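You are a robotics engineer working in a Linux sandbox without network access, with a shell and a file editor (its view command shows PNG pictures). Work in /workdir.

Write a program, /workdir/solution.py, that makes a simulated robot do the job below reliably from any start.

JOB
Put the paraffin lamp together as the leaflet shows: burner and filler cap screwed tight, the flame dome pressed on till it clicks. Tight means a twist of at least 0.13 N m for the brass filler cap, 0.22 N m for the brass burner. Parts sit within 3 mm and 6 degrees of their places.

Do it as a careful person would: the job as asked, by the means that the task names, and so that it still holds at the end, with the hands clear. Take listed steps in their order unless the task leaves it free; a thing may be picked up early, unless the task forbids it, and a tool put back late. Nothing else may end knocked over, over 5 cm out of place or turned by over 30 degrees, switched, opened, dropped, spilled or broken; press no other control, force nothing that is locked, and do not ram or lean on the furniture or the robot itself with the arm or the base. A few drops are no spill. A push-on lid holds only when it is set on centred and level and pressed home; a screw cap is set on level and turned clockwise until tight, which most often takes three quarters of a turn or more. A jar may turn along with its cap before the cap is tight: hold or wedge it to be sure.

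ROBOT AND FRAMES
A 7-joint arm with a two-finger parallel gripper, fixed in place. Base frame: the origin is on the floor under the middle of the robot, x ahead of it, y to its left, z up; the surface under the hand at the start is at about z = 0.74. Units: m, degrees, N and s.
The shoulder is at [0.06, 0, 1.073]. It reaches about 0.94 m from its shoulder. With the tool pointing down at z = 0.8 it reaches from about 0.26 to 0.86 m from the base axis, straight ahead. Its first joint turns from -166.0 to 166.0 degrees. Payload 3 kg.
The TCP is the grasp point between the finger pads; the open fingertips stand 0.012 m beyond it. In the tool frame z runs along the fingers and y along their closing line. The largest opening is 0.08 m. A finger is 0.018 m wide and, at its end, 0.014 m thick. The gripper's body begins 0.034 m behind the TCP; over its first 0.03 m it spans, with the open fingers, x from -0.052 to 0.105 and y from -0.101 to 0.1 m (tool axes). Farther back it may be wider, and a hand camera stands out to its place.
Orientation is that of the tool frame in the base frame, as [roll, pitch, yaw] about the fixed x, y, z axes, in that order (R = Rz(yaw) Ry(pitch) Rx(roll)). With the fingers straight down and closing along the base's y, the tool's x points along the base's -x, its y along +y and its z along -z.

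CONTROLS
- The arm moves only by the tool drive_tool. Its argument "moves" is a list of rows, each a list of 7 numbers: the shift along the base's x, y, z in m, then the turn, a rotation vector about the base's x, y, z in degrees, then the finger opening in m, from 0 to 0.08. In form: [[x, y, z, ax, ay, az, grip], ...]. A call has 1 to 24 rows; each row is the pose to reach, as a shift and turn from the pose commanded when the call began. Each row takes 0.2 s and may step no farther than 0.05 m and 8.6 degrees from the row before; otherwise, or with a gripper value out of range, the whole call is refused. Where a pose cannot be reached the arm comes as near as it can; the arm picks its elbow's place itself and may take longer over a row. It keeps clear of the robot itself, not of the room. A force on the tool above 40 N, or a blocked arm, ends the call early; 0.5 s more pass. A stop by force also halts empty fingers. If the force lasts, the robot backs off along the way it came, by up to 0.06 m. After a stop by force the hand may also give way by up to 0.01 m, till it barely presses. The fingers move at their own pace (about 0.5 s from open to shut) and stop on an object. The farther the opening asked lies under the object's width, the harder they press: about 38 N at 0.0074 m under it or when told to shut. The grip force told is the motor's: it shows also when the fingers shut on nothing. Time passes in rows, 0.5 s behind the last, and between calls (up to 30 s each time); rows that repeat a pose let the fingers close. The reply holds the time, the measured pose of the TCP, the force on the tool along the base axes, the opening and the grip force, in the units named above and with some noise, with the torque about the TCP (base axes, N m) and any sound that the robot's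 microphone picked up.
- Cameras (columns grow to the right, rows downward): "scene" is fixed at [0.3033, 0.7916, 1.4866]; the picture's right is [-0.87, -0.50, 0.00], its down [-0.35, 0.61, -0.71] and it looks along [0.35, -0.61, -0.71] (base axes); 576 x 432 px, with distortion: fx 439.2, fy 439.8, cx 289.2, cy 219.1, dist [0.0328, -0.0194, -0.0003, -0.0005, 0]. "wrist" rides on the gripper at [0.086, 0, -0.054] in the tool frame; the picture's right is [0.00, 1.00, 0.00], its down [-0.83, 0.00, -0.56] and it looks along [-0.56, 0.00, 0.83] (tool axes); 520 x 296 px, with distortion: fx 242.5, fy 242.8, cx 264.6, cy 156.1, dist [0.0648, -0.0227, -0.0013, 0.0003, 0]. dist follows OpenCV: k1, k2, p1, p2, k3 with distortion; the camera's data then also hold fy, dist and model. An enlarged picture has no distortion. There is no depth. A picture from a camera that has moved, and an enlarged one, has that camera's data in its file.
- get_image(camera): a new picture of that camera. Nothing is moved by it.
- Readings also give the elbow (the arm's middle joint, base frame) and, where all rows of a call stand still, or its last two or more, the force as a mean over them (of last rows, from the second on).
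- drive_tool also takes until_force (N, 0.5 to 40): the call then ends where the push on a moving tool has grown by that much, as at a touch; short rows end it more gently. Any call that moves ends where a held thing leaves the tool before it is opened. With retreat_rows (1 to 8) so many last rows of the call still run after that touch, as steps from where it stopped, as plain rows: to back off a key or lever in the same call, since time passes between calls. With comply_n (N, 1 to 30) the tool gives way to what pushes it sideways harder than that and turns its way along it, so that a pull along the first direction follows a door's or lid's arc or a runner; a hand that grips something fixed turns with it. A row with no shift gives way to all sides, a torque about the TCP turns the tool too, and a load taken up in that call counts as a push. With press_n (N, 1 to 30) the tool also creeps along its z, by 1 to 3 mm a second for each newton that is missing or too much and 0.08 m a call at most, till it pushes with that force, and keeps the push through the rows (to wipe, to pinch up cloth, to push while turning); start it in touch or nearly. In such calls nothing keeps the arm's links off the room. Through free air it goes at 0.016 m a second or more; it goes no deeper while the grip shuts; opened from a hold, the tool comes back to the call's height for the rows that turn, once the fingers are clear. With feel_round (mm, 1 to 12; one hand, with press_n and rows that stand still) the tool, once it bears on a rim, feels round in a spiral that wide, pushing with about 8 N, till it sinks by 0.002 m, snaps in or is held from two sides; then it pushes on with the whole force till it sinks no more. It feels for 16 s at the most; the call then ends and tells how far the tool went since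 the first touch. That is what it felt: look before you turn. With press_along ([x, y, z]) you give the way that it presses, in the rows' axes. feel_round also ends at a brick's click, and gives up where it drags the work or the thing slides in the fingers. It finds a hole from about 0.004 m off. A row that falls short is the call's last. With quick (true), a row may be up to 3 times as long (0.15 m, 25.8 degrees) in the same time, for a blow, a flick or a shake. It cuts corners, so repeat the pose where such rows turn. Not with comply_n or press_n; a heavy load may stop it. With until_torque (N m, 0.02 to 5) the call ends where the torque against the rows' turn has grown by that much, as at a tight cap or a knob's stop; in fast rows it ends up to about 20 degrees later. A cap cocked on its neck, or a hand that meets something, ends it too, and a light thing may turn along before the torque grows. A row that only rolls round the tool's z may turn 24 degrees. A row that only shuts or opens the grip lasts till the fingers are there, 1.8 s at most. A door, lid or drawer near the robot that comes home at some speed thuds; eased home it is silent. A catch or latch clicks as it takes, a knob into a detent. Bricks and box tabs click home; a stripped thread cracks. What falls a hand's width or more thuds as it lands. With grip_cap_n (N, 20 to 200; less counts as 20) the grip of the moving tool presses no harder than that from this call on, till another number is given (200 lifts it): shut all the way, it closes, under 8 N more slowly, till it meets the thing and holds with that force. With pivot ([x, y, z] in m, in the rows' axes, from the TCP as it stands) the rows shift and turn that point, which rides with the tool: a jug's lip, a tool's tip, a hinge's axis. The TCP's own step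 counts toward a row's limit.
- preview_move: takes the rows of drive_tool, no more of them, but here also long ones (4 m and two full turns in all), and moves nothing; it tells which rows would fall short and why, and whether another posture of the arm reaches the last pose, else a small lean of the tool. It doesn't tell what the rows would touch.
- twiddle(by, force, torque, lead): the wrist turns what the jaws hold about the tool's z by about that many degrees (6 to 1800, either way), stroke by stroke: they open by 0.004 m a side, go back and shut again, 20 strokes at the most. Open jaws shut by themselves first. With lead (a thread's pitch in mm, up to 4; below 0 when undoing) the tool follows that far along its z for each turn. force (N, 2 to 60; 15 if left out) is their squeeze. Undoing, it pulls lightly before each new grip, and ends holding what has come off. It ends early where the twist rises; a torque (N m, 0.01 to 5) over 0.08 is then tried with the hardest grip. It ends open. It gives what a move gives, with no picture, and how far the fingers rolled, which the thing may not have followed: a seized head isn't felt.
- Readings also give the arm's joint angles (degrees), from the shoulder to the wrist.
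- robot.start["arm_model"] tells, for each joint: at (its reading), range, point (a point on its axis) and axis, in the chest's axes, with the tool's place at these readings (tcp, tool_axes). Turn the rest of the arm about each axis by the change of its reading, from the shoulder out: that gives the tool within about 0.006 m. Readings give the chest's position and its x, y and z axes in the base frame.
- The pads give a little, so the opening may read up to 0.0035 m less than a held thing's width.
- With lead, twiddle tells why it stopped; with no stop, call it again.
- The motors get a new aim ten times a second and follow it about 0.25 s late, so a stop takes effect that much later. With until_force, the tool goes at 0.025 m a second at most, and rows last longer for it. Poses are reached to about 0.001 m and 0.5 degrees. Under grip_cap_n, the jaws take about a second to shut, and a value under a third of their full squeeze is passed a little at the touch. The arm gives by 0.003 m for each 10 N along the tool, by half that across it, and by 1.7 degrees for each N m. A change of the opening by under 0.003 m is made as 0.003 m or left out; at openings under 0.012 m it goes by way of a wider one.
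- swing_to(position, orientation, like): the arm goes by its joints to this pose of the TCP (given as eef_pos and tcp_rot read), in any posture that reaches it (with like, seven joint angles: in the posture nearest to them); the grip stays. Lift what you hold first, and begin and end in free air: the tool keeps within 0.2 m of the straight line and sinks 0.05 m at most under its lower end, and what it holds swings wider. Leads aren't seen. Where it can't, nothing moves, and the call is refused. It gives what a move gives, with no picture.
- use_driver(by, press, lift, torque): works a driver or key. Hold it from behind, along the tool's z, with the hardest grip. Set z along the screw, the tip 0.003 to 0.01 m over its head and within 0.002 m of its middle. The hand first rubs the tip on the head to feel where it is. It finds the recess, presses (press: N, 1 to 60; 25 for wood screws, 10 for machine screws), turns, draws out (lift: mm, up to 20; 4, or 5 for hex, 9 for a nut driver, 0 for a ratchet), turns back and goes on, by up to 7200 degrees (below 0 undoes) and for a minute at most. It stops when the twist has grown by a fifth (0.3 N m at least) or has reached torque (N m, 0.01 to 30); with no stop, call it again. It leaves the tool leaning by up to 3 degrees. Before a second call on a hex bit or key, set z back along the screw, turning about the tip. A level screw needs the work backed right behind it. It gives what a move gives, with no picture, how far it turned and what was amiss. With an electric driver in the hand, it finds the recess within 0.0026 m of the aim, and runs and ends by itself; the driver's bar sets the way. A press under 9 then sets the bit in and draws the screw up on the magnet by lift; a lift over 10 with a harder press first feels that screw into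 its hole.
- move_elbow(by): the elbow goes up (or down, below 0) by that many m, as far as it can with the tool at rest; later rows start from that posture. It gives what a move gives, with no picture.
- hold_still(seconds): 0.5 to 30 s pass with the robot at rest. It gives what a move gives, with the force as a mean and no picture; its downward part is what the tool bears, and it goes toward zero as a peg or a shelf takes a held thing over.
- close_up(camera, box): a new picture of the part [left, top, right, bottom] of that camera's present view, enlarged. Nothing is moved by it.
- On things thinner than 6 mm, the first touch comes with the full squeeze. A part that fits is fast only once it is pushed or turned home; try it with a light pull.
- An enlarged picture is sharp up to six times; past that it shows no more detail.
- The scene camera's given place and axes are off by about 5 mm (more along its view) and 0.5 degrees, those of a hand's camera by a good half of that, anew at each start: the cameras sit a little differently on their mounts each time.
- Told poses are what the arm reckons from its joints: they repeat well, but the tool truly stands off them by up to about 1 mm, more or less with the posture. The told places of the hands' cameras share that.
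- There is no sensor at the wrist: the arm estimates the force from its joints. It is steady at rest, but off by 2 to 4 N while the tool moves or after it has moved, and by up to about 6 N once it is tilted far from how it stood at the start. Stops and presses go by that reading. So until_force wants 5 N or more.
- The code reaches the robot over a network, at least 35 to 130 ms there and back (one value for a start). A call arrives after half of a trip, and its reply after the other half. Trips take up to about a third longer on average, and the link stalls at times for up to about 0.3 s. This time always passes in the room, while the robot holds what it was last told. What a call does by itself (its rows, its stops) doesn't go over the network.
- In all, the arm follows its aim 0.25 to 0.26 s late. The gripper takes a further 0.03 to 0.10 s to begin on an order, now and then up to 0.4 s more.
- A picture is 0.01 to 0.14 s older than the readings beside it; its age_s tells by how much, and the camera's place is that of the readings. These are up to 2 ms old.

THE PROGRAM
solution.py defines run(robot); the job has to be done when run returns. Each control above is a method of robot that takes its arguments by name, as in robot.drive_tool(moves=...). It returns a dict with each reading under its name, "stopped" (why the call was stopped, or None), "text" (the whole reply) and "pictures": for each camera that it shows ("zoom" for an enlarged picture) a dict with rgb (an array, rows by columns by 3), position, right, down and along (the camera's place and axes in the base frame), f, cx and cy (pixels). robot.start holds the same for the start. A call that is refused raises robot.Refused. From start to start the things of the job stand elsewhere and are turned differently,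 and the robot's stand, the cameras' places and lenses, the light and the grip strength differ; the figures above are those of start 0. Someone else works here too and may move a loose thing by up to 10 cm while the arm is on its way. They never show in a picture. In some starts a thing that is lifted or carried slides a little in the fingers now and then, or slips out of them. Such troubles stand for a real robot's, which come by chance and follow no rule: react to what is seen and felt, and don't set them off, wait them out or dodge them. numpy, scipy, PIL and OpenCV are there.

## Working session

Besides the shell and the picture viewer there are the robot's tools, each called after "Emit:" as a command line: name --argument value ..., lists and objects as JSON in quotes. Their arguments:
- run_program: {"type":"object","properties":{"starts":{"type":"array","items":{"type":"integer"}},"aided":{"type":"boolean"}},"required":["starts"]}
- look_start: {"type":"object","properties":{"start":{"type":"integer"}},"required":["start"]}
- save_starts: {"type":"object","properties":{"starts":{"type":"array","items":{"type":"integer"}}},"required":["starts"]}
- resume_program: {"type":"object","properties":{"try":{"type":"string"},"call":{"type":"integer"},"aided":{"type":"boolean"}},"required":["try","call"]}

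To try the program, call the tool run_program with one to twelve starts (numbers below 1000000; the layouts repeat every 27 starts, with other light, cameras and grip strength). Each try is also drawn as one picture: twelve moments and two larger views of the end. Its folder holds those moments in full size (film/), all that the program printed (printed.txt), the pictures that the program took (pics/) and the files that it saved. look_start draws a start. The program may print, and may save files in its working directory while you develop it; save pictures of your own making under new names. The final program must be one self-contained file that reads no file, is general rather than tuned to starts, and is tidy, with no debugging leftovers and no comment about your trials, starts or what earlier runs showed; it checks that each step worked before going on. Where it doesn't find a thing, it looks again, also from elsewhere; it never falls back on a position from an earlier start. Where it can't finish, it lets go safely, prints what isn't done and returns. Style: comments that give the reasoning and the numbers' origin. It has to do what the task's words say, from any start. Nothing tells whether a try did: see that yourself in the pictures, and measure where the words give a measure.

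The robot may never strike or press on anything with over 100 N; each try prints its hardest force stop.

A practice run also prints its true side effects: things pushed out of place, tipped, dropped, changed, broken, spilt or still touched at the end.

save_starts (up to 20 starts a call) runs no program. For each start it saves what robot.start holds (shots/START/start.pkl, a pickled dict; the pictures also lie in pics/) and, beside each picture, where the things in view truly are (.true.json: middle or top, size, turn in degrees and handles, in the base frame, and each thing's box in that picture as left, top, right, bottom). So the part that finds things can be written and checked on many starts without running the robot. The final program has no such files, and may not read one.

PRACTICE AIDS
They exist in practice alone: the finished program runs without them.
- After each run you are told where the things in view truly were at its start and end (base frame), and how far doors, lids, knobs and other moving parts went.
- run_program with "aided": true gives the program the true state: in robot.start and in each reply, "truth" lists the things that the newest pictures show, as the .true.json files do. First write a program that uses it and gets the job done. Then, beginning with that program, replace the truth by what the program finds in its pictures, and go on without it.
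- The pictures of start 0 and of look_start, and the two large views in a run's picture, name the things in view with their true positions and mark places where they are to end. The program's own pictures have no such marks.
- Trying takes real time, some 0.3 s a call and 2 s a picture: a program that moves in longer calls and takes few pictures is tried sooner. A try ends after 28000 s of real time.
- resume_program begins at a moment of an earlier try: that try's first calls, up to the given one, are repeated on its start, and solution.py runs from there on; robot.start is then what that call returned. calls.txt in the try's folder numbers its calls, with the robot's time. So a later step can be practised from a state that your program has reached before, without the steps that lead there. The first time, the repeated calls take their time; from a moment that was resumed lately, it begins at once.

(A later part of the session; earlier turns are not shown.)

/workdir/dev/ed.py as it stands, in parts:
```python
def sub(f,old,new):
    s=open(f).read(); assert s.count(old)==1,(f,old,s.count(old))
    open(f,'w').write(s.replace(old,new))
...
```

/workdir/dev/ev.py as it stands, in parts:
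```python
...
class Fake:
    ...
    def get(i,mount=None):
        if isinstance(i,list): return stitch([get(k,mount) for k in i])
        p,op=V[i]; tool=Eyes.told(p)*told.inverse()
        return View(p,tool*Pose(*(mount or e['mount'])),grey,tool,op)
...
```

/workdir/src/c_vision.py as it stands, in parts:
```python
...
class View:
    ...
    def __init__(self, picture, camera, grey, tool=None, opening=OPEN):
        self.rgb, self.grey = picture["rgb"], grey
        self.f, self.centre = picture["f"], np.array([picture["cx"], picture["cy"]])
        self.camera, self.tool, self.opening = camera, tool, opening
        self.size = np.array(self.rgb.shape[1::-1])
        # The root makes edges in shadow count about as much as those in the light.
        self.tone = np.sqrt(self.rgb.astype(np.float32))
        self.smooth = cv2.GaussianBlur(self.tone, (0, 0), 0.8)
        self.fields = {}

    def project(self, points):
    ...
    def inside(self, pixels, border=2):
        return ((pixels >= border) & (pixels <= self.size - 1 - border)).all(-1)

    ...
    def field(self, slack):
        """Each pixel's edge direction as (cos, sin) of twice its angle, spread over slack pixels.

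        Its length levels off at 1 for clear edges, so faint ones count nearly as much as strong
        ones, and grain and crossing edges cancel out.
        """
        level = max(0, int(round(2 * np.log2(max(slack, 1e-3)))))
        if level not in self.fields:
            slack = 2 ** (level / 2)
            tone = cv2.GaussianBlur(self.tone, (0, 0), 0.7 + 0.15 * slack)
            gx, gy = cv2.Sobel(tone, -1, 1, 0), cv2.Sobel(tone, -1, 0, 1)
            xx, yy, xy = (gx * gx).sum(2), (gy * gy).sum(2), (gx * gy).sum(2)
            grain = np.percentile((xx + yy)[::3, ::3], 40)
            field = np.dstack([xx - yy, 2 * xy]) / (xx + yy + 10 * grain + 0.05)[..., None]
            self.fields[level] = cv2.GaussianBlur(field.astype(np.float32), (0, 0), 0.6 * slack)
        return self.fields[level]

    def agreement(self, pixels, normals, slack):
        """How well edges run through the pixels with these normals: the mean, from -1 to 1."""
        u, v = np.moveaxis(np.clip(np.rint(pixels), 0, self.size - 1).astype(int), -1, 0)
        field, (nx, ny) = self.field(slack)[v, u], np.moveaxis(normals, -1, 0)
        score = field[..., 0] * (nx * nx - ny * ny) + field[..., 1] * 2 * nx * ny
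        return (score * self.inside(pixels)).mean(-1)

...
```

```bash
cd /workdir; sed -n 250,520p src/f_job.py; cat dev/hooks.py
```

```text
        arm.fingers(arm.opening + 7 * MM)
        arm.go(raised(arm.aim, lift), 0.015)
        arm.trim()
        arm.fingers(OPEN)

    def set_down(self):
        """Stands the held part on the table, as nearly upright as the hand can lean."""
        arm, part = self.arm, self.arm.held
        spot = self.planner.free_spot(part.middle)
        level = self.upright(spot, [0])[0, 4:]
        leans = np.vstack([grid([0], span(75, 5)), level])
        stances = np.array([np.r_[spot, yaw, lean] for yaw in self.planner.yaws(spot, 30) for lean in leans])
        R = attitude(stances)
        stances[:, :2] -= (R @ arm.in_hand.out(part.shape.middle))[:, :2]
        depth = -(R[:, 2] @ arm.in_hand.out(part.shape.skin).T).min(1)
        body = -(R[:, 2] @ box_skin(hand_boxes(OPEN)[4:]).T).min(1)
        fall = np.maximum(0, body + 3 * MM - depth)
        stances[:, 2] += depth + fall
        tilt = np.degrees(np.arccos(np.clip(R[:, 2] @ arm.in_hand.axis, -1, 1)))
        stance = self.planner.choose(stances, tilt / 10 + fall / 0.008, arm.opening + 7 * MM, 0.04)
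        if stance is None:
            raise Trouble(f"there is no room to set the {part.name} down")
        dbg('set down', part.name, mm(stance))
        self.travel(raised(stance, 0.04))
        arm.feel(raised(stance, 6 * MM), 4 * MM, 8) and arm.feel(raised(stance, -MM))
        part.fell = part.fell or part.pose.tilt > 4
        self.let_go(0.06)

    def free_hand(self):
        """After a trouble: sets down what is still held and lifts the open hand clear."""
        arm, part = self.arm, self.arm.held
        if part:
            try:
                self.check_held()
            except Trouble:
                part.fell = True
                if arm.opening < arm.grip + 2 * MM:  # nothing keeps the fingers apart
                    return self.let_go(0.06)
            lamp = max(other.skin[:, 2].max() for other in self.kit.placed() if other.on_lamp)
            if np.linalg.norm((part.middle - self.kit.tank.middle)[:2]) < 0.08:
                arm.go(raised(arm.aim, max(0, lamp + 0.02 - part.skin[:, 2].min())), 0.006)
            return self.set_down()
        self.let_go(0.06 if arm.stance[2] < TABLE + 0.3 else 0)

    # Fitting

    def place(self, part):
        """Lowers the held part onto its seat and lets go."""
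        arm, kit = self.arm, self.kit
        base, depth = kit.base[part], part.entry - part.seat
        # The wick tube would meet the palm before the cork washer is down; it falls the last bit.
        end = 4 * MM if part is kit.cork else part.proud - MM
        stances = self.upright(kit.seat_of(part) + UP * end, self.planner.yaws(base.pose.p))
        mid_wrist = np.abs(stances[:, 3] - arm.linkage.polar(base.pose.p)[0] - 45)
        stance = self.planner.choose(stances, mid_wrist / 300, arm.opening + 7 * MM, depth + 0.025)
        if stance is None:
            raise Trouble(f"the hand has no room to put the {part.name} on")
        over = lambda height: self.upright(kit.seat_of(part) + UP * height, stance[3:4])[0]
        self.travel(over(depth + 0.025))
        self.check_held()
        self.measure(base, 6 * MM)
        # Each fit is looked at once more just before it is entered.
        for height in (depth + 4 * MM, 16 * MM)[:1 + (depth > 0.035)]:
            for _ in range(3):
                if not arm.feel(over(height), 5 * MM, 8):
                    raise Trouble(f"the {part.name} met something on its way down")
                arm.trim()
                if not self.check_held():
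                    break
        dbg('over', mm(arm.stance - arm.aim), tru(part), tru(base))
        short = lambda: arm.stance[2] - over(max(end, part.proud))[2] > 2 * MM
        if not arm.feel(over(end), 1.5 * MM) and short():
            dbg('short', mm(arm.stance - over(0)), arm.reply['force'], tru(part))
            self.check_held()  # it may be down already, having slid in the fingers
        if short():
            arm.feel_round(8)
            if short():
                raise Trouble(f"the {part.name} did not go down")
        dbg('down', mm(arm.stance - over(0)), arm.reply['force'], tru(part))
        part.pose = Pose(kit.seat_of(part) + UP * part.proud)
        self.let_go(max(part.entry - part.seat, part.shape.height) - part.low + 0.02)

    def hover(self, part, opening):
        """Brings the fingers over a part on its neck; gives the stance at its top once it is home."""
        over = self.kit.seat_of(part) + UP * (part.shape.height + TIP + 0.02)
        yaws = self.planner.yaws(over)
        stances = np.c_[np.tile(over, (len(yaws), 1)), yaws, np.zeros((len(yaws), 2))]
        # If it is askew, one finger is to meet its high side.
        stance = self.planner.choose(stances, 10 * abs(attitude(stances)[..., 0] @ part.pose.axis), opening)
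        if stance is None:
            raise Trouble(f"the hand has no room to press the {part.name}")
        self.arm.fingers(opening)
        self.travel(stance)
        return raised(stance, -0.02)

    def push_down(self, part):
        """A washer that hangs on its neck goes down under the fingertips, one on each side."""
        home = self.hover(part, 2 * part.shape.start[:, 0].min() + 2.5 * MM)
        self.arm.feel(raised(home, MM), 1.5 * MM, 10)
        dbg('pushed', mm(self.arm.stance - home), self.arm.reply['force'], tru(part))
        part.pose = Pose(self.kit.seat_of(part))
        self.let_go(0.055)

    def straddle(self, part, width, low):
        """Lowers the open fingers beside the part, their tips that low over its foot.

        Gives the yaws between which they can turn there, the high one first.
        """
        arm, opening = self.arm, width + 8 * MM
        place = np.r_[part.pose.p[:2], self.kit.seat_of(part)[2] + low + TIP]
        start, end = self.planner.sweep(place, opening + 6 * MM, part)
        dbg('sweep', start, end)
        at = lambda height: np.r_[part.pose.p + UP * (height + TIP), start, 0, 0]
        self.travel(at(part.shape.height + 0.03))
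        self.measure(part, 3 * MM, steady=True)
        arm.grip = opening
        arm.go(at(part.shape.height + 6 * MM), 0.01)
        if not arm.feel(at(low), 3 * MM, 8):
            raise Trouble(f"the fingers met something beside the {part.name}")
        return start, end

    def screw(self, part):
        """Runs the part down its thread, which takes three turns, and tightens it."""
        arm, kit = self.arm, self.kit
        seat = kit.seat_of(part)[2]
        # At first it rests on the start of the thread; later the pictures tell to 1 mm.
        left = np.clip(part.pose.p[2] - seat + MM, 0, part.proud) if part.worked else part.proud
        part.pose = Pose(part.pose.p)
        start, end = self.straddle(part, part.width, part.low)
        part.worked += 1
        angle = left / part.proud * 1080 + 60
        count = int(angle / (start - end)) + 1
        for done in np.arange(count) / count:
            part.pose = Pose(np.r_[part.pose.p[:2], seat + left * (1 - done)])
            # A light grip slips at the end of the thread before it can drag the tank along.
            self.regrip(part, part.low, end + angle / count, part.width - 4 * MM)
            arm.press(5, [arm.aim] * 3 + list(arm.rolls(end)))
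            dbg('stroke', angle / count, mm(arm.stance - arm.aim), arm.reply['force'], arm.reply['gripper_force'], tru(part), tru(self.kit.tank))
            arm.fingers(part.width + 8 * MM)
        part.pose = Pose(np.r_[part.pose.p[:2], seat])
        checkpoint(self, 'down ' + part.name)
        width, low = 2 * part.shape.radius, 6 * MM
        if width > part.width + MM:  # the burner's wide body gives more leverage than its neck
            arm.go(raised(arm.aim, 0.02), 0.01)
            start, end = self.straddle(part, width, low)
        for _ in range(3):
            self.regrip(part, low, min(start, end + 40), width - 0.01)
            part.fast = self.tighten(1.25 * (0.13 if part is kit.cap else 0.22))
            dbg('tightened', part.fast, tru(part), tru(self.kit.tank))
            arm.fingers(width + 8 * MM)
            dbg('opened', tru(part), tru(self.kit.tank))
            if part.fast:
                break
        self.let_go(0.055)

    def regrip(self, part, low, yaw, opening):
        """Winds the open fingers back to that yaw and shuts them on the part."""
        arm = self.arm
        arm.go(np.r_[part.pose.p + UP * (low + TIP), arm.aim[3], 0, 0], 0.01)
        arm.send(arm.rolls(yaw))
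        arm.fingers(opening)

    def tighten(self, torque):
        """Turns on with the hardest grip until the pads slip; tells if that twist was felt.

        The felt twist is off by up to 0.1 N m, so the turn goes on after it. Even a weak grip
        slips only at about 1.4 times the twist that the task asks for.
        """
        arm = self.arm
        end = arm.aim[3] - 30
        arm.send([raised(arm.aim, -2.5 * MM)])  # 8 N on the tank, lest it turn along
        pressed = arm.aim
        dbg('pressed', arm.reply['force'], arm.reply['moment'][2], arm.reply['gripper_force'])
        felt = "torque" in str(arm.send(arm.rolls(end, 3), until_torque=torque)["stopped"])
        dbg('felt', arm.reply['stopped'], arm.stance[3] - pressed[3], arm.reply['force'], arm.reply['moment'][2], tru(self.kit.cap), tru(self.kit.burner), tru(self.kit.tank))
        turned = np.arange(arm.aim[3], end - 5, -3)
        arm.send([np.r_[pressed[:3], yaw, pressed[4:]] for yaw in turned])
        dbg('slipped', mm(arm.stance - pressed), arm.reply['force'], arm.reply['moment'][2])
        return felt

    def click(self, part):
        """Presses the dome home with the shut fingers. A push fit takes 25 N at the most."""
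        arm = self.arm
        clicked = lambda: any("snap" in sound or "click" in sound for sound in arm.heard)
        home = self.hover(part, 0)
        part.worked += 1
        for force in (28, 35):
            if not clicked():
                arm.go(raised(home, 5 * MM), 0.01)
                # The arm gives by 0.3 mm for each newton, so the rows lead on well under the top.
                arm.send([raised(home, z) for z in np.linspace(4, -14, 19) * MM], until_force=force)
                dbg('pressed', mm(arm.stance - home), arm.reply['force'])
        self.let_go(0.04)
        if not clicked():
            self.locate(part)
        part.fast = clicked() or self.kit.off_seat(part, part.pose)[1] < 0.8 * MM

    def fit_part(self, part):
        """One round for a part: looks where it is and does what comes next. Tells if it is done."""
        kit = self.kit
        self.locate(part)
        beside, over = kit.off_seat(part, part.pose)
        hangs = part in (kit.red, kit.cork) and beside < 4 * MM and over < 0.016
        if hangs and not kit.sits(part, part.pose):
            self.push_down(part)
            self.locate(part)
        if not kit.sits(part, part.pose):
            upright = part.pose.tilt < 4
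            self.pick(part)
            self.place(part) if upright else self.set_down()
            return False
        kit.drag_lamp(part)
        # The pictures give its height to about 1 mm; a second try leaves more to the feel.
        if part.proud and not (part.fast and over < (1.2 if part.worked < 2 else 2.5) * MM):
            self.click(part) if part is kit.dome else self.screw(part)
            return False
        part.pose, part.on_lamp = Pose(np.r_[part.pose.p[:2], kit.seat_of(part)[2]]), True
        return True

    def persist(self, step, *args):
        """Repeats a step until it is done; after a trouble, frees the hand and looks anew."""
        lost = False
        for _ in range(12):
            try:
                if lost:
                    self.free_hand()
                    self.survey()
                    lost = False
                if step(*args) is not False:
                    return
            except (Trouble, self.robot.Refused) as trouble:
                print(f"Looking again: {trouble}.")
                lost = True
        raise Trouble("it went wrong too often")

    def assemble(self):
        kit = self.kit
        if not restore(self):
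            views = self.survey()
            self.persist(self.calibrate)
            for view in views:  # the same pictures tell more now that the camera's place is known
                view.camera = view.tool * self.eyes.mount
            for part in kit.order + [kit.block, kit.board]:
                self.finder.find(part, views, 0.2)
        for part in kit.order:
            if part.on_lamp: continue  # dev
            checkpoint(self, part.name)
            self.persist(self.fit_part, part)


def run(robot):
    job = Job(robot)
    try:
        job.assemble()
        print("The lamp is put together.")
    except (Trouble, robot.Refused) as trouble:
        left = ", ".join(part.name for part in job.kit.order if not part.on_lamp)
        print(f"Stopped: {trouble}. Not done: {left}.")
    try:
        job.free_hand()
        job.rise(job.bearing)
    except (Trouble, robot.Refused) as trouble:
        print(f"The hand could not be parked: {trouble}.")

# ======== development hooks (not part of the program) ========
import pickle, os, sys, time
np.set_printoptions(suppress=True, precision=1, linewidth=200)
_fit = fit
_N = [0]
def _overlay(shape, pose, views, others, text):
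    for v in views:
        im = np.ascontiguousarray(v.rgb.copy())
        pts, _ = v.outline(shape, pose, others)
        for u in v.project(pts):
            cv2.circle(im, (int(round(u[0])), int(round(u[1]))), 0, (0, 255, 255), -1)
        cv2.putText(im, text, (4, 14), 0, 0.45, (255, 255, 0), 1)
        os.makedirs('ov', exist_ok=True)
        _N[0] += 1
        cv2.imwrite('ov/%03d.jpg' % _N[0], im[..., ::-1], [1, 88])
def fit(shape, pose, about, views, sigma, search=(0,) * 6, others=()):
    out = _fit(shape, pose, about, views, sigma, search, others)
    f = sys._getframe(1); name = f.f_code.co_name
    if name in ('measure', 'height_left') or name == 'judge' and len(views) == 2 or name == 'fit_held' and not f.f_locals['shift'] > 4e-3 and f.f_locals['shift']:
        _overlay(shape, out[0], views, others, '%d %s %.2f' % (_N[0] + 1, name, out[1]))
    return out
class Rec:
    def __init__(s, robot):
        s.r = robot; s.start = robot.start; s.Refused = robot.Refused; s.log = [('start', {}, robot.start)]; s.T = {}; s.spent = {}
    def __getattr__(s, name):
        def call(**kw):
            t0 = time.time()
            r = getattr(s.r, name)(**kw)
            key = name + ''.join('/' + k for k in kw if k in ('until_force', 'press_n')); e = s.spent.setdefault(key, [0, 0]); e[0] += 1; e[1] += time.time() - t0
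            s.log.append((name, kw, r))
            extra = [l for l in r['text'].split('\n') if l.split(':')[0] not in KNOWN and 'times; it has' not in l and l != 'taken' and 'changed by as much as was asked' not in l and not (name == 'move_elbow' and 'out of reach' in l)]
            if extra or name in ('twiddle',):
                print('      #%d %s t=%s p=%s F=%s o=%s g=%s | %s' % (len(s.log) - 1, name, r.get('time'), r.get('eef_pos'), r.get('force'), r.get('opening'), r.get('gripper_force'), ' / '.join(extra).replace('; the commanded pose now lies on the row\'s line, as far along as the tool got', '')))
            held = JOB and JOB.arm.held and TN.get(JOB.arm.held.name, JOB.arm.held.name)
            for t in r.get('truth', []):
                old = s.T.get(t['name'])
                if old and old[1] and t['name'] != held and (np.linalg.norm(np.subtract(old[0]['centre'], t['centre'])) > 0.006 or abs(old[0]['tilt'] - t['tilt']) > 8):
                    print('      #%d MOVED %s %s t%s -> %s t%s, tcp %s t=%s' % (len(s.log) - 1, t['name'], old[0]['centre'], old[0]['tilt'], t['centre'], t['tilt'], r.get('eef_pos'), r.get('time')))
                s.T[t['name']] = t, t['name'] != held
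            return r
        return call
KNOWN = {'stops so far', 'time', 'eef_pos', 'tcp_rot', 'force', 'moment', 'opening', 'gripper_force', 'joint angles', 'elbow', "joints allow a turn about the tool's z of", 'chest position', 'chest axes', 'mean force'}
TN = {'tank': 'paraffin lamp tank', 'red washer': 'small red washer', 'filler cap': 'brass filler cap', 'burner': 'brass burner', 'flame dome': 'steel flame dome', 'shade': 'lamp shade'}
def tru(part):
    t = REC.T.get(TN.get(part.name, part.name))
    if not t: return ''
    t = t[0]
    return 'T%s y%.0f t%.0f z%.0f' % (str([round(c * 1000) for c in t['centre'][:2]]).replace(' ', ''), t['yaw'], t['tilt'], t['foot_top_z'][0] * 1000)
def mm(s):
    return np.asarray(s) * np.array([1000, 1000, 1000, 1, 1, 1])[:len(s)]
def dbg(*a):
    print('#%d/%d' % (CALL0 + len(REC.log) - 1, _N[0]), *a, flush=True)
KEEP = {'on_lamp', 'fell', 'missed', 'worked', 'fast'}
def checkpoint(job, name):
    P = lambda q: None if q is None else (q.p, q.R)
    st = dict(start=REC.start, mount=P(job.eyes.mount), aim=job.arm.aim, grip=job.arm.grip,
              parts=[(P(p.pose), {k: v for k, v in p.__dict__.items() if k in KEEP}) for p in job.kit.all], call=CALL0 + len(REC.log) - 1)
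    pickle.dump(st, open('ck_%s.pkl' % name.replace(' ', '_'), 'wb'))
    print('== %s  call %d  t=%s' % (name, st['call'], job.arm.reply['time']))
CK, CALL0, JOB = None, 0, None
def restore(job):
    global JOB
    JOB = job
    if CK is None:
        return False
    P = lambda q: None if q is None else Pose(*q)
    job.eyes.mount = P(CK['mount'])
    for p, (pose, d) in zip(job.kit.all, CK['parts']):
        p.pose = P(pose); p.__dict__.update(d)
    job.arm.take_over(REC.drive_tool(moves=[[0, 0, 0, 0, 0, 0, CK['grip']]]))
    job.arm.aim, job.arm.grip = job.arm.aim if CK['aim'] is None else CK['aim'], CK['grip']
    return True
EVENTS = []
_take, _pano = Eyes.take, Eyes.panorama
def _tk(self, *a, **k):
    v = _take(self, *a, **k); v.tag = len(REC.log) - 1; TAKEN.append(v.tag); return v
def _pn(self):
    v = _pano(self); v.tag = TAKEN[-9:]; return v
TAKEN = []
Eyes.take, Eyes.panorama = _tk, _pn
def _event(cls, name):
    f = getattr(cls, name)
    def g(self, *a, **k):
        P = lambda q: None if q is None else (q.p.copy(), q.R)
        enc = lambda x: x.name if isinstance(x, Part) else ('views', [v.tag for v in x]) if isinstance(x, list) and x and isinstance(x[0], View) else x
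        j = JOB
        e = dict(kind=name, args=[enc(x) for x in a], kw=k, mount=P(j.eyes.mount), held=j.arm.held and j.arm.held.name, in_hand=P(j.arm.in_hand), seen=P(j.seen),
                 parts=[(P(p.pose), dict(on_lamp=p.on_lamp, fell=p.fell, missed=list(p.missed))) for p in j.kit.all], aim=j.arm.aim, grip=j.arm.grip)
        EVENTS.append(e)
        try:
            return f(self, *a, **k)
        finally:
            e.update(last=TAKEN[-1], truth={n: t[0] for n, t in REC.T.items()}, after=[P(p.pose) for p in j.kit.all])
    setattr(cls, name, g)
for _c, _n in ((Finder, 'study'), (Finder, 'find'), (Job, 'measure'), (Job, 'check_held')):
    _event(_c, _n)
_run = run
def run(robot):
    global REC, CK, CALL0
    REC = Rec(robot)
    if robot.start['time'] > 0:
        CK = pickle.load(open(open('/workdir/dev/resume.txt').read().strip(), 'rb'))
        REC.start, CALL0 = CK['start'], CK['call']
    t0 = time.time(); c0 = time.process_time()
    try:
        _run(REC)
    except Exception:
        import traceback; print(traceback.format_exc())
    finally:
        print('real %.0f s, cpu %.0f s' % (time.time() - t0, time.process_time() - c0), {k: (v[0], round(v[1])) for k, v in REC.spent.items()})
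        for n, kw, r in REC.log[1:]:
            for p in r.get('pictures', {}).values():
                p['rgb'] = None
        pickle.dump(REC.log, open('rec.pkl', 'wb'))
        pickle.dump((REC.start, EVENTS), open('events.pkl', 'wb'))
        print('\n' * 3000)
```

```bash
cd /workdir; cat dev/ed.py dev/dry.py dev/ev.py dev/chaos.py dev/drops.txt dev/collect.py dev/brief.sh dev/show.sh dev/build.sh dev/lib0.py; ls runs; free -m; nproc; du -sh runs
```

```text
def sub(f,old,new):
    s=open(f).read(); assert s.count(old)==1,(f,old,s.count(old))
    open(f,'w').write(s.replace(old,new))
def between(f,a,b,new):
    s=open(f).read(); assert s.count(a)==1,(a,s.count(a)); i=s.index(a); j=s.index(b,i); open(f,'w').write(s[:i]+new+s[j:])
A,B,C,D,E,F=['/workdir/src/'+n for n in ('a_shapes.py','b_arm.py','c_vision.py','d_find.py','e_plan.py','f_job.py')]
H='/workdir/dev/hooks.py'
"""dry run of the planning on the true layouts, with a perfect arm and no pictures"""
import sys,time; sys.path.insert(0,'/workdir/dev')
from ev import *
from sv import NAMES
import types
G['dbg']=lambda *a: None; G['checkpoint']=lambda *a: None
def truth(n):
    d=glob.glob('/workdir/runs/01[89]_start%d'%n)[0]
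    return pickle.load(open(d+'/survey.pkl','rb'))[1]
def make(n,T=None,st=None):
    st=st or pickle.load(open('/workdir/shots/%d/start.pkl'%n,'rb')); T=T or truth(n)
    j=Job(Fake(st)); kit,arm=j.kit,j.arm
    for k,name in NAMES.items():
        if name not in T: print('no truth',name); continue
        t=T[name]; p=getattr(kit,k); c=np.array(t['centre'])
        if k=='board': p.pose=Pose(np.r_[c[:2],.744],turn(UP*t['yaw']))
        elif k=='leaflet': continue
        else: p.pose=Pose(np.r_[c[:2],t['foot_top_z'][0]])
    ty=np.radians(T[NAMES['tank']]['yaw'])
    kit.neck.pose=Pose(kit.tank.pose.p+UP*.08); kit.filler.pose=Pose(kit.neck.pose.p+.053*np.array([np.cos(ty),np.sin(ty),0]))
    j.log=[]
    def send(stances,**o):
        S=np.array(stances); met=arm.linkage.solve(S)[2]
        if not met.all(): j.log.append('UNMET %s'%mm(S[~met][0]))
        arm.aim=arm.stance=S[-1]; arm.tool=tool_pose(S[-1]); arm.reply={'stopped':None,'force':0,'gripper_force':0}
        arm.opening=max(arm.grip,arm.held.width if arm.held else 0)
        if arm.held: arm.held.pose=arm.tool*arm.in_hand
        j.rows+=len(S)
        return arm.reply
    j.rows=0
    arm.send=send; arm.lift_elbow=lambda:None; arm.twist=lambda:0
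    feel=arm.feel
    def feel2(stance,pace=1.2*MM,force=6):
        if pace==0.7*MM: feel(raised(stance,2.7*MM),pace,force); return False
        return feel(stance,pace,force)
    arm.feel=feel2
    j.eyes.zoom=lambda *a,**k: types.SimpleNamespace(tool=arm.tool)
    def measure(part,within,steady=False):
        if within==MM: j.log.append('hid %.0f'%(100*j.planner.hidden(arm.aim[None],j.eyes.mount.p,part.marks,part)[0])+' gap %.0f'%(1000*j.planner.rate(raised(arm.aim,.004)[None],arm.grip,part)[0][0])+' yaw %.0f lean %.0f'%(arm.aim[3]-arm.linkage.polar(arm.aim)[0],arm.aim[5]))
        return j.eyes.zoom()
    j.measure=measure; j.check_held=lambda:False; j.fit_held=lambda v,g,*a,**k:(g,1)
    j.finder.study=lambda p,v:True; j.finder.judge=lambda p,pose,*a:(1,pose)
    stroke=j.stroke
    j.stroke=lambda *a,**k:(stroke(*a,**k),1)[1]
    click=j.click
    def click2(p): arm.heard.append('snap'); click(p); p.pose=Pose(kit.seat_of(p))
    j.click=click2
    sweep=j.planner.sweep
    def sweep2(*a):
        r=sweep(*a); j.log.append('sweep %.0f'%(r[0]-r[1])); return r
    j.planner.sweep=sweep2
    route=j.planner.route
    def route2(goal):
        p=route(goal); g=j.planner.rate(p[:-1],max(arm.grip,arm.opening))[0].min()
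        if g<0.012: j.log.append('route gap %.0f'%(g*1000))
        return p
    j.planner.route=route2
    return j
if __name__=='__main__':
  for n in map(int,sys.argv[1:]):
    t0=time.time(); j=make(n); j.rise(j.bearing); out=[]
    for part in j.kit.order:
        j.log=[]
        try:
            for _ in range(5):
                if j.fit_part(part): break
            else: j.log.append('NOT DONE')
        except Trouble as t:
            j.log.append('TROUBLE %s'%t); j.arm.held=None; part.pose,part.on_lamp=Pose(j.kit.seat_of(part)),True; j.arm.aim=raised(j.arm.aim,.1)
        out.append('%s: %s'%(part.name.split()[-1] if 'washer' not in part.name else part.name.split()[0],', '.join(j.log)))
    print('L%d rows %d cpu %.0f |'%(n,j.rows,time.time()-t0),' | '.join(out),flush=True)
"""rebuilds a Job offline from a recorded event"""
import sys; sys.path.insert(0,'/workdir/dev')
from off import *
G=load_src(); globals().update(G)
np.set_printoptions(suppress=True,precision=1,linewidth=200)
def mm(s): return np.asarray(s) * np.array([1000, 1000, 1000, 1, 1, 1])[:len(s)]
G['dbg']=lambda *a: print(*a); G['mm']=mm; G['tru']=lambda p:''
class Fake:
    class Refused(Exception): pass
    def __init__(s,start): s.start=start
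def events(run): return pickle.load(open(run+'/events.pkl','rb'))
def job_at(start,e):
    j=Job(Fake(start)); P=lambda q: None if q is None else Pose(*q)
    j.eyes.mount=P(e['mount'])
    for p,(pose,d) in zip(j.kit.all,e['parts']): p.pose=P(pose); p.__dict__.update(d)
    j.by={p.name:p for p in j.kit.all}
    j.arm.held=e['held'] and j.by[e['held']]; j.arm.in_hand=P(e['in_hand']); j.seen=P(e['seen'])
    j.arm.aim=j.arm.stance=e['aim']; j.arm.grip=j.arm.opening=e['grip']; j.arm.tool=tool_pose(e['aim'])
    return j
def views(run,start,e):
    log,zs=run_pics(run)
    R=Rotation.from_euler('xyz',start['tcp_rot'],degrees=True).as_matrix()
    told=Pose(start['eef_pos'],R).inverse()*Eyes.told(start['pictures']['wrist'])
    grey=np.median(start['pictures']['wrist']['rgb'],(0,1)); V={i:(p,op) for i,p,kw,op in zs}
    def get(i,mount=None):
        if isinstance(i,list): return stitch([get(k,mount) for k in i])
        p,op=V[i]; tool=Eyes.told(p)*told.inverse()
        return View(p,tool*Pose(*(mount or e['mount'])),grey,tool,op)
    return get
# dev only: drops parts on purpose, to try the recovery
DROPS = eval(open('/workdir/dev/drops.txt').read())
_place = Job.place
def _drop(self, part):
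    if not DROPS.get(part.name):
        return _place(self, part)
    height, lean = DROPS[part.name].pop(0)
    arm = self.arm
    spot = self.planner.free_spot(part.middle)
    st = np.array([np.r_[spot + UP * (height + h + arm.in_hand.p[2]), yaw, 0, lean] for yaw in self.planner.yaws(spot, 30) for h in (0, 0.02, 0.04)])
    goal = self.planner.choose(st, st[:, 2] * 100, 0.08)
    self.travel(goal)
    part.fell, arm.held = True, None
    g = arm.grip
    arm.fingers(min(0.08, arm.opening + 0.02)); self.robot.hold_still(seconds=2); arm.fingers(g)
    dbg('DROPPED', part.name, mm(goal), tru(part))
    raise Trouble('dropped on purpose')
Job.place = _drop
{'red washer': [(0.10, 50)], 'filler cap': [(0.06, 70)], 'wick tube': [(0.05, 40)], 'cork washer': [(0.08, 60)], 'burner': [(0.06, 60)],
 'shade ring': [(0.08, 0)], 'chimney holder': [(0.08, 70)], 'flame dome': [(0.06, 70)], 'glass chimney': [(0.0, 30)], 'shade': [(0.06, 60)]}
# dev only: topples the parts and takes pictures of them
def _true(part):
    t = REC.T[TN.get(part.name, part.name)][0]
    return np.array(t['centre']), t['tilt']
def _collect(self):
    kit, arm = self.kit, self.arm
    restore(self)
    views = self.survey(); self.persist(self.calibrate)
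    for view in views: view.camera = view.tool * self.eyes.mount
    for part in kit.order + [kit.block, kit.board]: self.finder.find(part, views, 0.2)
    rng = np.random.default_rng(int(abs(kit.tank.pose.p[1]) * 1e4))
    parts = [kit.cap, kit.wick, kit.burner, kit.holder, kit.dome, kit.chimney]
    for part in parts:
        for attempt in range(3):
            try:
                self.locate(part); self.pick(part)
                lean = 35 if part is kit.chimney else rng.choice([55, 65, 75, 85]) if part is not kit.holder else 85
                height = 0 if part is kit.chimney else rng.uniform(0.03, 0.07)
                spot = self.planner.free_spot(part.middle)
                st = np.array([np.r_[spot + UP * (height + h + arm.in_hand.p[2]), yaw, 0, lean] for yaw in self.planner.yaws(spot, 30) for h in (0, 0.02, 0.04, 0.06, 0.08)])
                self.travel(self.planner.choose(st, st[:, 2] * 100 + rng.random(len(st)), 0.08))
                arm.held = None; arm.fingers(0.08); self.robot.hold_still(seconds=2)
                self.rise(arm.linkage.polar(spot)[0]); self.robot.get_image(camera='wrist')
                break
            except Trouble as t:
                print('trouble', t); self.free_hand(); self.survey()
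        c, tilt = _true(part)
        dbg('DROPPED', part.name, lean, height, mm(spot), tru(part))
        part.pose = Pose(c - part.shape.middle); part.fell = True
    checkpoint(self, 'toppled')
    allviews = []
    for radius, offsets in ((0.45, (-30, 0, 30)), (0.58, (42, 14, -14, -42)), (0.36, (-60, -20, 20, 60))):
        for offset in offsets:
            self.rise(self.bearing + offset, radius); allviews.append(self.eyes.panorama()); self.robot.get_image(camera='wrist')
    DATA = dict(survey=[v.tag for v in allviews], close={})
    for part in parts:
        c, tilt = _true(part); part.pose = Pose(c - part.shape.middle)
    for part in parts:
        for middle in (20, 110):
            try:
                vs = []
                for side in (-1, 1):
                    self.viewpoint(part, part.middle, 0.17 + part.shape.reach, middle + 45 * side)
                    vs.append(self.eyes.zoom(part.middle + part.shape.reach * np.r_[np.eye(3), -np.eye(3)] * 0.9, 0.025))
                DATA['close'].setdefault(part.name, []).append([v.tag for v in vs])
            except Trouble as t:
                print('trouble', t)
    P = lambda q: None if q is None else (q.p.copy(), q.R)
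    EVENTS.append(dict(kind='data', data=DATA, mount=P(self.eyes.mount), held=None, in_hand=None, seen=None, aim=arm.aim, grip=arm.grip,
        parts=[(P(p.pose), dict(on_lamp=p.on_lamp, fell=p.fell, missed=[])) for p in kit.all], truth={n: t[0] for n, t in REC.T.items()}))
Job.assemble = _collect
#!/bin/bash
for d in "$@"; do echo "##### $d"; /workdir/dev/show.sh $d 200 | grep -v " find " | grep -E "felt|tighten|Looking|real|MOVED|heard|lamp|SLID|short|pushed|set down|Stopped|Trace|Error|calibrated|hidden|stopped" | grep -v "grew by the amount" | sed 's/; the commanded pose is now the measured one//'; done
#!/bin/bash
# last run's (or given run's) printed text, compact
d=${1:-$(ls -d /workdir/runs/* | tail -1)}
sed -e 's/  */ /g' -e 's/\[ /[/g' -e 's/ \]/]/g' $d/printed.txt | grep -v "^$" | cut -c1-${2:-190}
#!/bin/bash
cd /workdir && cat src/*.py dev/hooks.py > solution.py && python -c "import ast;ast.parse(open('solution.py').read())" && echo built
import numpy as np, time, pickle, cv2
from scipy.spatial.transform import Rotation as Ro
DOWN=np.diag([-1.,1,-1])
def rz(a): return Ro.from_euler('z',a,degrees=True).as_matrix()
def ry(a): return Ro.from_euler('y',a,degrees=True).as_matrix()
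def rx(a): return Ro.from_euler('x',a,degrees=True).as_matrix()
def att(yaw,tilt=0): return rz(yaw)@ry(-tilt)@DOWN
CAM=np.array([0.086,0,-0.054])
class Arm:
    def __init__(s,robot):
        s.robot=robot; s.grip=0.08; s.take(robot.start); s.log=[]
        s.truth={t['name']:t for t in robot.start.get('truth',[])}
    def take(s,r):
        if 'eef_pos' in r:
            s.p=np.array(r['eef_pos']); s.R=Ro.from_euler('xyz',r['tcp_rot'],degrees=True).as_matrix(); s.last=r
        return r
    def say(s,tag=''):
        r=s.last
        print(tag,{k:v for k,v in r.items() if k not in('text','truth','pictures','chest position','chest axes','elbow','arm_model',"joints allow a turn about the tool's z of")})
    def go(s,p,R=None,grip=None,step=0.04,hold=0,**kw):
        if grip is not None: s.grip=grip
        R=s.R if R is None else R
        p=np.array(p,float)
        while True:
            d=p-s.p; w=Ro.from_matrix(R@s.R.T).as_rotvec(degrees=True)
            n=int(max(np.linalg.norm(d)/step,np.linalg.norm(w)/8))+1
            rows=[[*(d*k/n),*(w*k/n),s.grip] for k in range(1,n+1)]
            rows+=[rows[-1]]*hold
            r=s.take(s.robot.drive_tool(moves=[[float(x) for x in q] for q in rows[:24]],**kw))
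            if n<=24 or r['stopped']: return r
    def zoom(s,P,size,cam='wrist',tag=''):
        if cam=='wrist':
            c=s.p+s.R@CAM; ax=s.R@np.array([[0,1,0],[-0.8268,0,-0.5625],[-0.5625,0,0.8268]]).T; f,cx,cy=242.5,264.6,156.1;W,H=520,296
        else:
            q=s.robot.start['pictures']['scene']; c=q['position']; ax=np.array([q['right'],q['down'],q['along']]).T; f,cx,cy=q['f'],q['cx'],q['cy'];W,H=576,432
        v=(np.array(P)-c)@ax
        u0,v0=cx+f*v[0]/v[2],cy+f*v[1]/v[2]
        h=max(f*size/v[2],H/6)/2; w=h*W/H
        r=s.robot.close_up(camera=cam,box=[int(max(0,u0-w)),int(max(0,v0-h)),int(min(W,u0+w)),int(min(H,v0+h))])
        z=dict(r['pictures']['zoom']); z.update(p=s.p.copy(),R=s.R.copy(),tag=tag,cam=cam,opening=s.last['opening'],q=s.last['joint angles'])
        s.log.append(z); return z
    def save(s,name='log.pkl'): pickle.dump(s.log,open(name,'wb'))
002_start0
003_start0
004_start0
005_start0
006_start0
007_start12
007_start7
008_start0
009_start0
010_start0
011_start0
012_start0
013_start0
014_start0
015_start0
016_start0
017_start0
017_start5
018_start0
018_start1
018_start2
018_start3
018_start4
018_start5
018_start6
018_start7
018_start8
018_start9
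019_start10
019_start11
019_start12
019_start13
019_start14
019_start15
019_start16
019_start17
019_start18
019_start19
020_start0
021_start0
022_start0
023_start1
023_start2
023_start3
023_start4
024_start1
024_start12
024_start7
025_start1
026_start1
027_start12
027_start5
027_start6
027_start7
028_start7
029_start11
029_start8
029_start9
030_start10
030_start13
030_start14
030_start15
030_start16
030_start17
               total        used        free      shared  buff/cache   available
Mem:            3984         343        3555          13         309        3641
Swap:              0           0           0
2
2.8G	runs
```

```bash
cd /workdir; cat > /tmp/p.py <<'EOF'
import sys; sys.path.insert(0,'/workdir/dev')
from ed import *
# memory
sub(C,'''        self.tone = np.sqrt(self.rgb.astype(np.float32))
        self.smooth = cv2.GaussianBlur(self.tone, (0, 0), 0.8)
        self.fields = {}
''','''        self.smooth = self.tone(0.8)
        self.fields = {}

    def tone(self, blur):
        """The root of the brightness: edges in shadow then count about as much as the others."""
        return cv2.GaussianBlur(np.sqrt(self.rgb.astype(np.float32)), (0, 0), blur)
''')
sub(C,'''        # The root makes edges in shadow count about as much as those in the light.
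''','')
sub(C,'tone = cv2.GaussianBlur(self.tone, (0, 0), 0.7 + 0.15 * slack)','tone = self.tone(0.7 + 0.15 * slack)')
sub(C,'''            self.fields[level] = cv2.GaussianBlur(field.astype(np.float32), (0, 0), 0.6 * slack)
''','''            field = cv2.GaussianBlur(field.astype(np.float32), (0, 0), 0.6 * slack)
            self.fields[level] = np.rint(127 * field).astype(np.int8)  # bytes, to save memory
''')
sub(C,'return (score * self.inside(pixels)).mean(-1)','return (score * self.inside(pixels)).mean(-1) / 127')
sub(H,'''            s.log.append((name, kw, r))
''','''            s.log.append((name, kw, dict(r, pictures={k: dict(p, rgb=None) for k, p in r.get('pictures', {}).items()})))
''')
sub(H,'''        for n, kw, r in REC.log[1:]:
            for p in r.get('pictures', {}).values():
                p['rgb'] = None
''','''        import resource; print('real peak MB', resource.getrusage(resource.RUSAGE_SELF).ru_maxrss // 1024)
''')
EOF
python /tmp/p.py; cat /tmp/j.py; cat dev/off.py; grep -n "out of reach" runs/030_start14/printed.txt | head -5 | cut -c1-420; grep -h "out of reach" runs/02[5-9]*/printed.txt | cut -c1-300 | head
```

```text
import sys; sys.path.insert(0,'/workdir/dev')
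from ev import *
for run in sorted(glob.glob('runs/02[3579]_*')):
    try: log=pickle.load(open(run+'/rec.pkl','rb'))
    except Exception as e: continue
    st=log[0][2]; arm=Arm(Fake(st))
    J=[];S=[]
    for n,kw,r in log:
        if 'joint angles' in r:
            arm.note(r); J.append(arm.joints); S.append(arm.stance)
    J=np.array(J);S=np.array(S); P=arm.linkage.solve(S)[0]
    k=J[:,5].argmin()
    print(run[5:],'min j6',J[k,5],'planned',P[k,5].round(1),'j5',J[k,4],'| max|j5| %.0f'%np.abs(J[:,4]).max(),'planned min j6 %.0f'%P[:,5].min(),'max dev',np.abs(P-J).max(0).round(0),'j7',J[:,6].min(),J[:,6].max())
"""offline access to the program's classes and to a run's pictures"""
import glob, pickle, json, os, sys
import numpy as np
from PIL import Image
G={}
def load_src():
    src=''.join(open(f).read() for f in sorted(glob.glob('/workdir/src/*.py')))
    exec(compile(src,'SRC','exec'),G); return G
def run_pics(run):
    """[(call, picture dict with rgb, kw, opening)]"""
    log=pickle.load(open(run+'/rec.pkl','rb'))
    files=sorted(glob.glob(run+'/pics/*_zoom.png'))
    zs=[];op=0.08
    for i,(n,kw,r) in enumerate(log):
        op=r.get('opening',op)
        if n=='close_up': zs.append((i,r['pictures']['zoom'],kw,op))
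    assert len(files)==len(zs),(len(files),len(zs))
    for f,z in zip(files,zs): z[1]['rgb']=np.array(Image.open(f).convert('RGB'))
    return log,zs
16:      #55 drive_tool t=63.0 p=[0.4722, 0.0928, 0.8891] F=[-0.7, -0.3, -0.5] o=0.0799 g=0.0 | out of reach, approached as far as the arm can: row 10 (row 10: joint 5, 6 at its end (1 is at the shoulder); short by 0.004 m and 3.0 degrees)
17:      #61 drive_tool t=65.3 p=[0.471, 0.0917, 0.8866] F=[-0.1, 0.5, 0.1] o=0.0799 g=0.0 | out of reach, approached as far as the arm can: row 2 (row 2: joint 5, 6 at its end (1 is at the shoulder); short by 0.003 m and 4.0 degrees)
18:      #67 drive_tool t=67.6 p=[0.4698, 0.0919, 0.8857] F=[-0.3, -0.4, -0.9] o=0.0799 g=0.0 | out of reach, approached as far as the arm can: row 2 (row 2: joint 5, 6 at its end (1 is at the shoulder); short by 0.002 m and 4.0 degrees)
32:      #73 drive_tool t=75.8 p=[0.4686, 0.0917, 0.8904] F=[-0.3, 1.1, -0.7] o=0.0799 g=0.0 | out of reach, approached as far as the arm can: row 1 (row 1: joint 5, 6 at its end (1 is at the shoulder); short by 0.008 m and 0.0 degrees)
33:      #77 drive_tool t=77.8 p=[0.4686, 0.092, 0.8963] F=[-0.7, -1.6, -1.9] o=0.0799 g=0.1 | out of reach, approached as far as the arm can: row 1 (row 1: joint 5, 6 at its end (1 is at the shoulder); short by 0.008 m and 0.0 degrees)
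```

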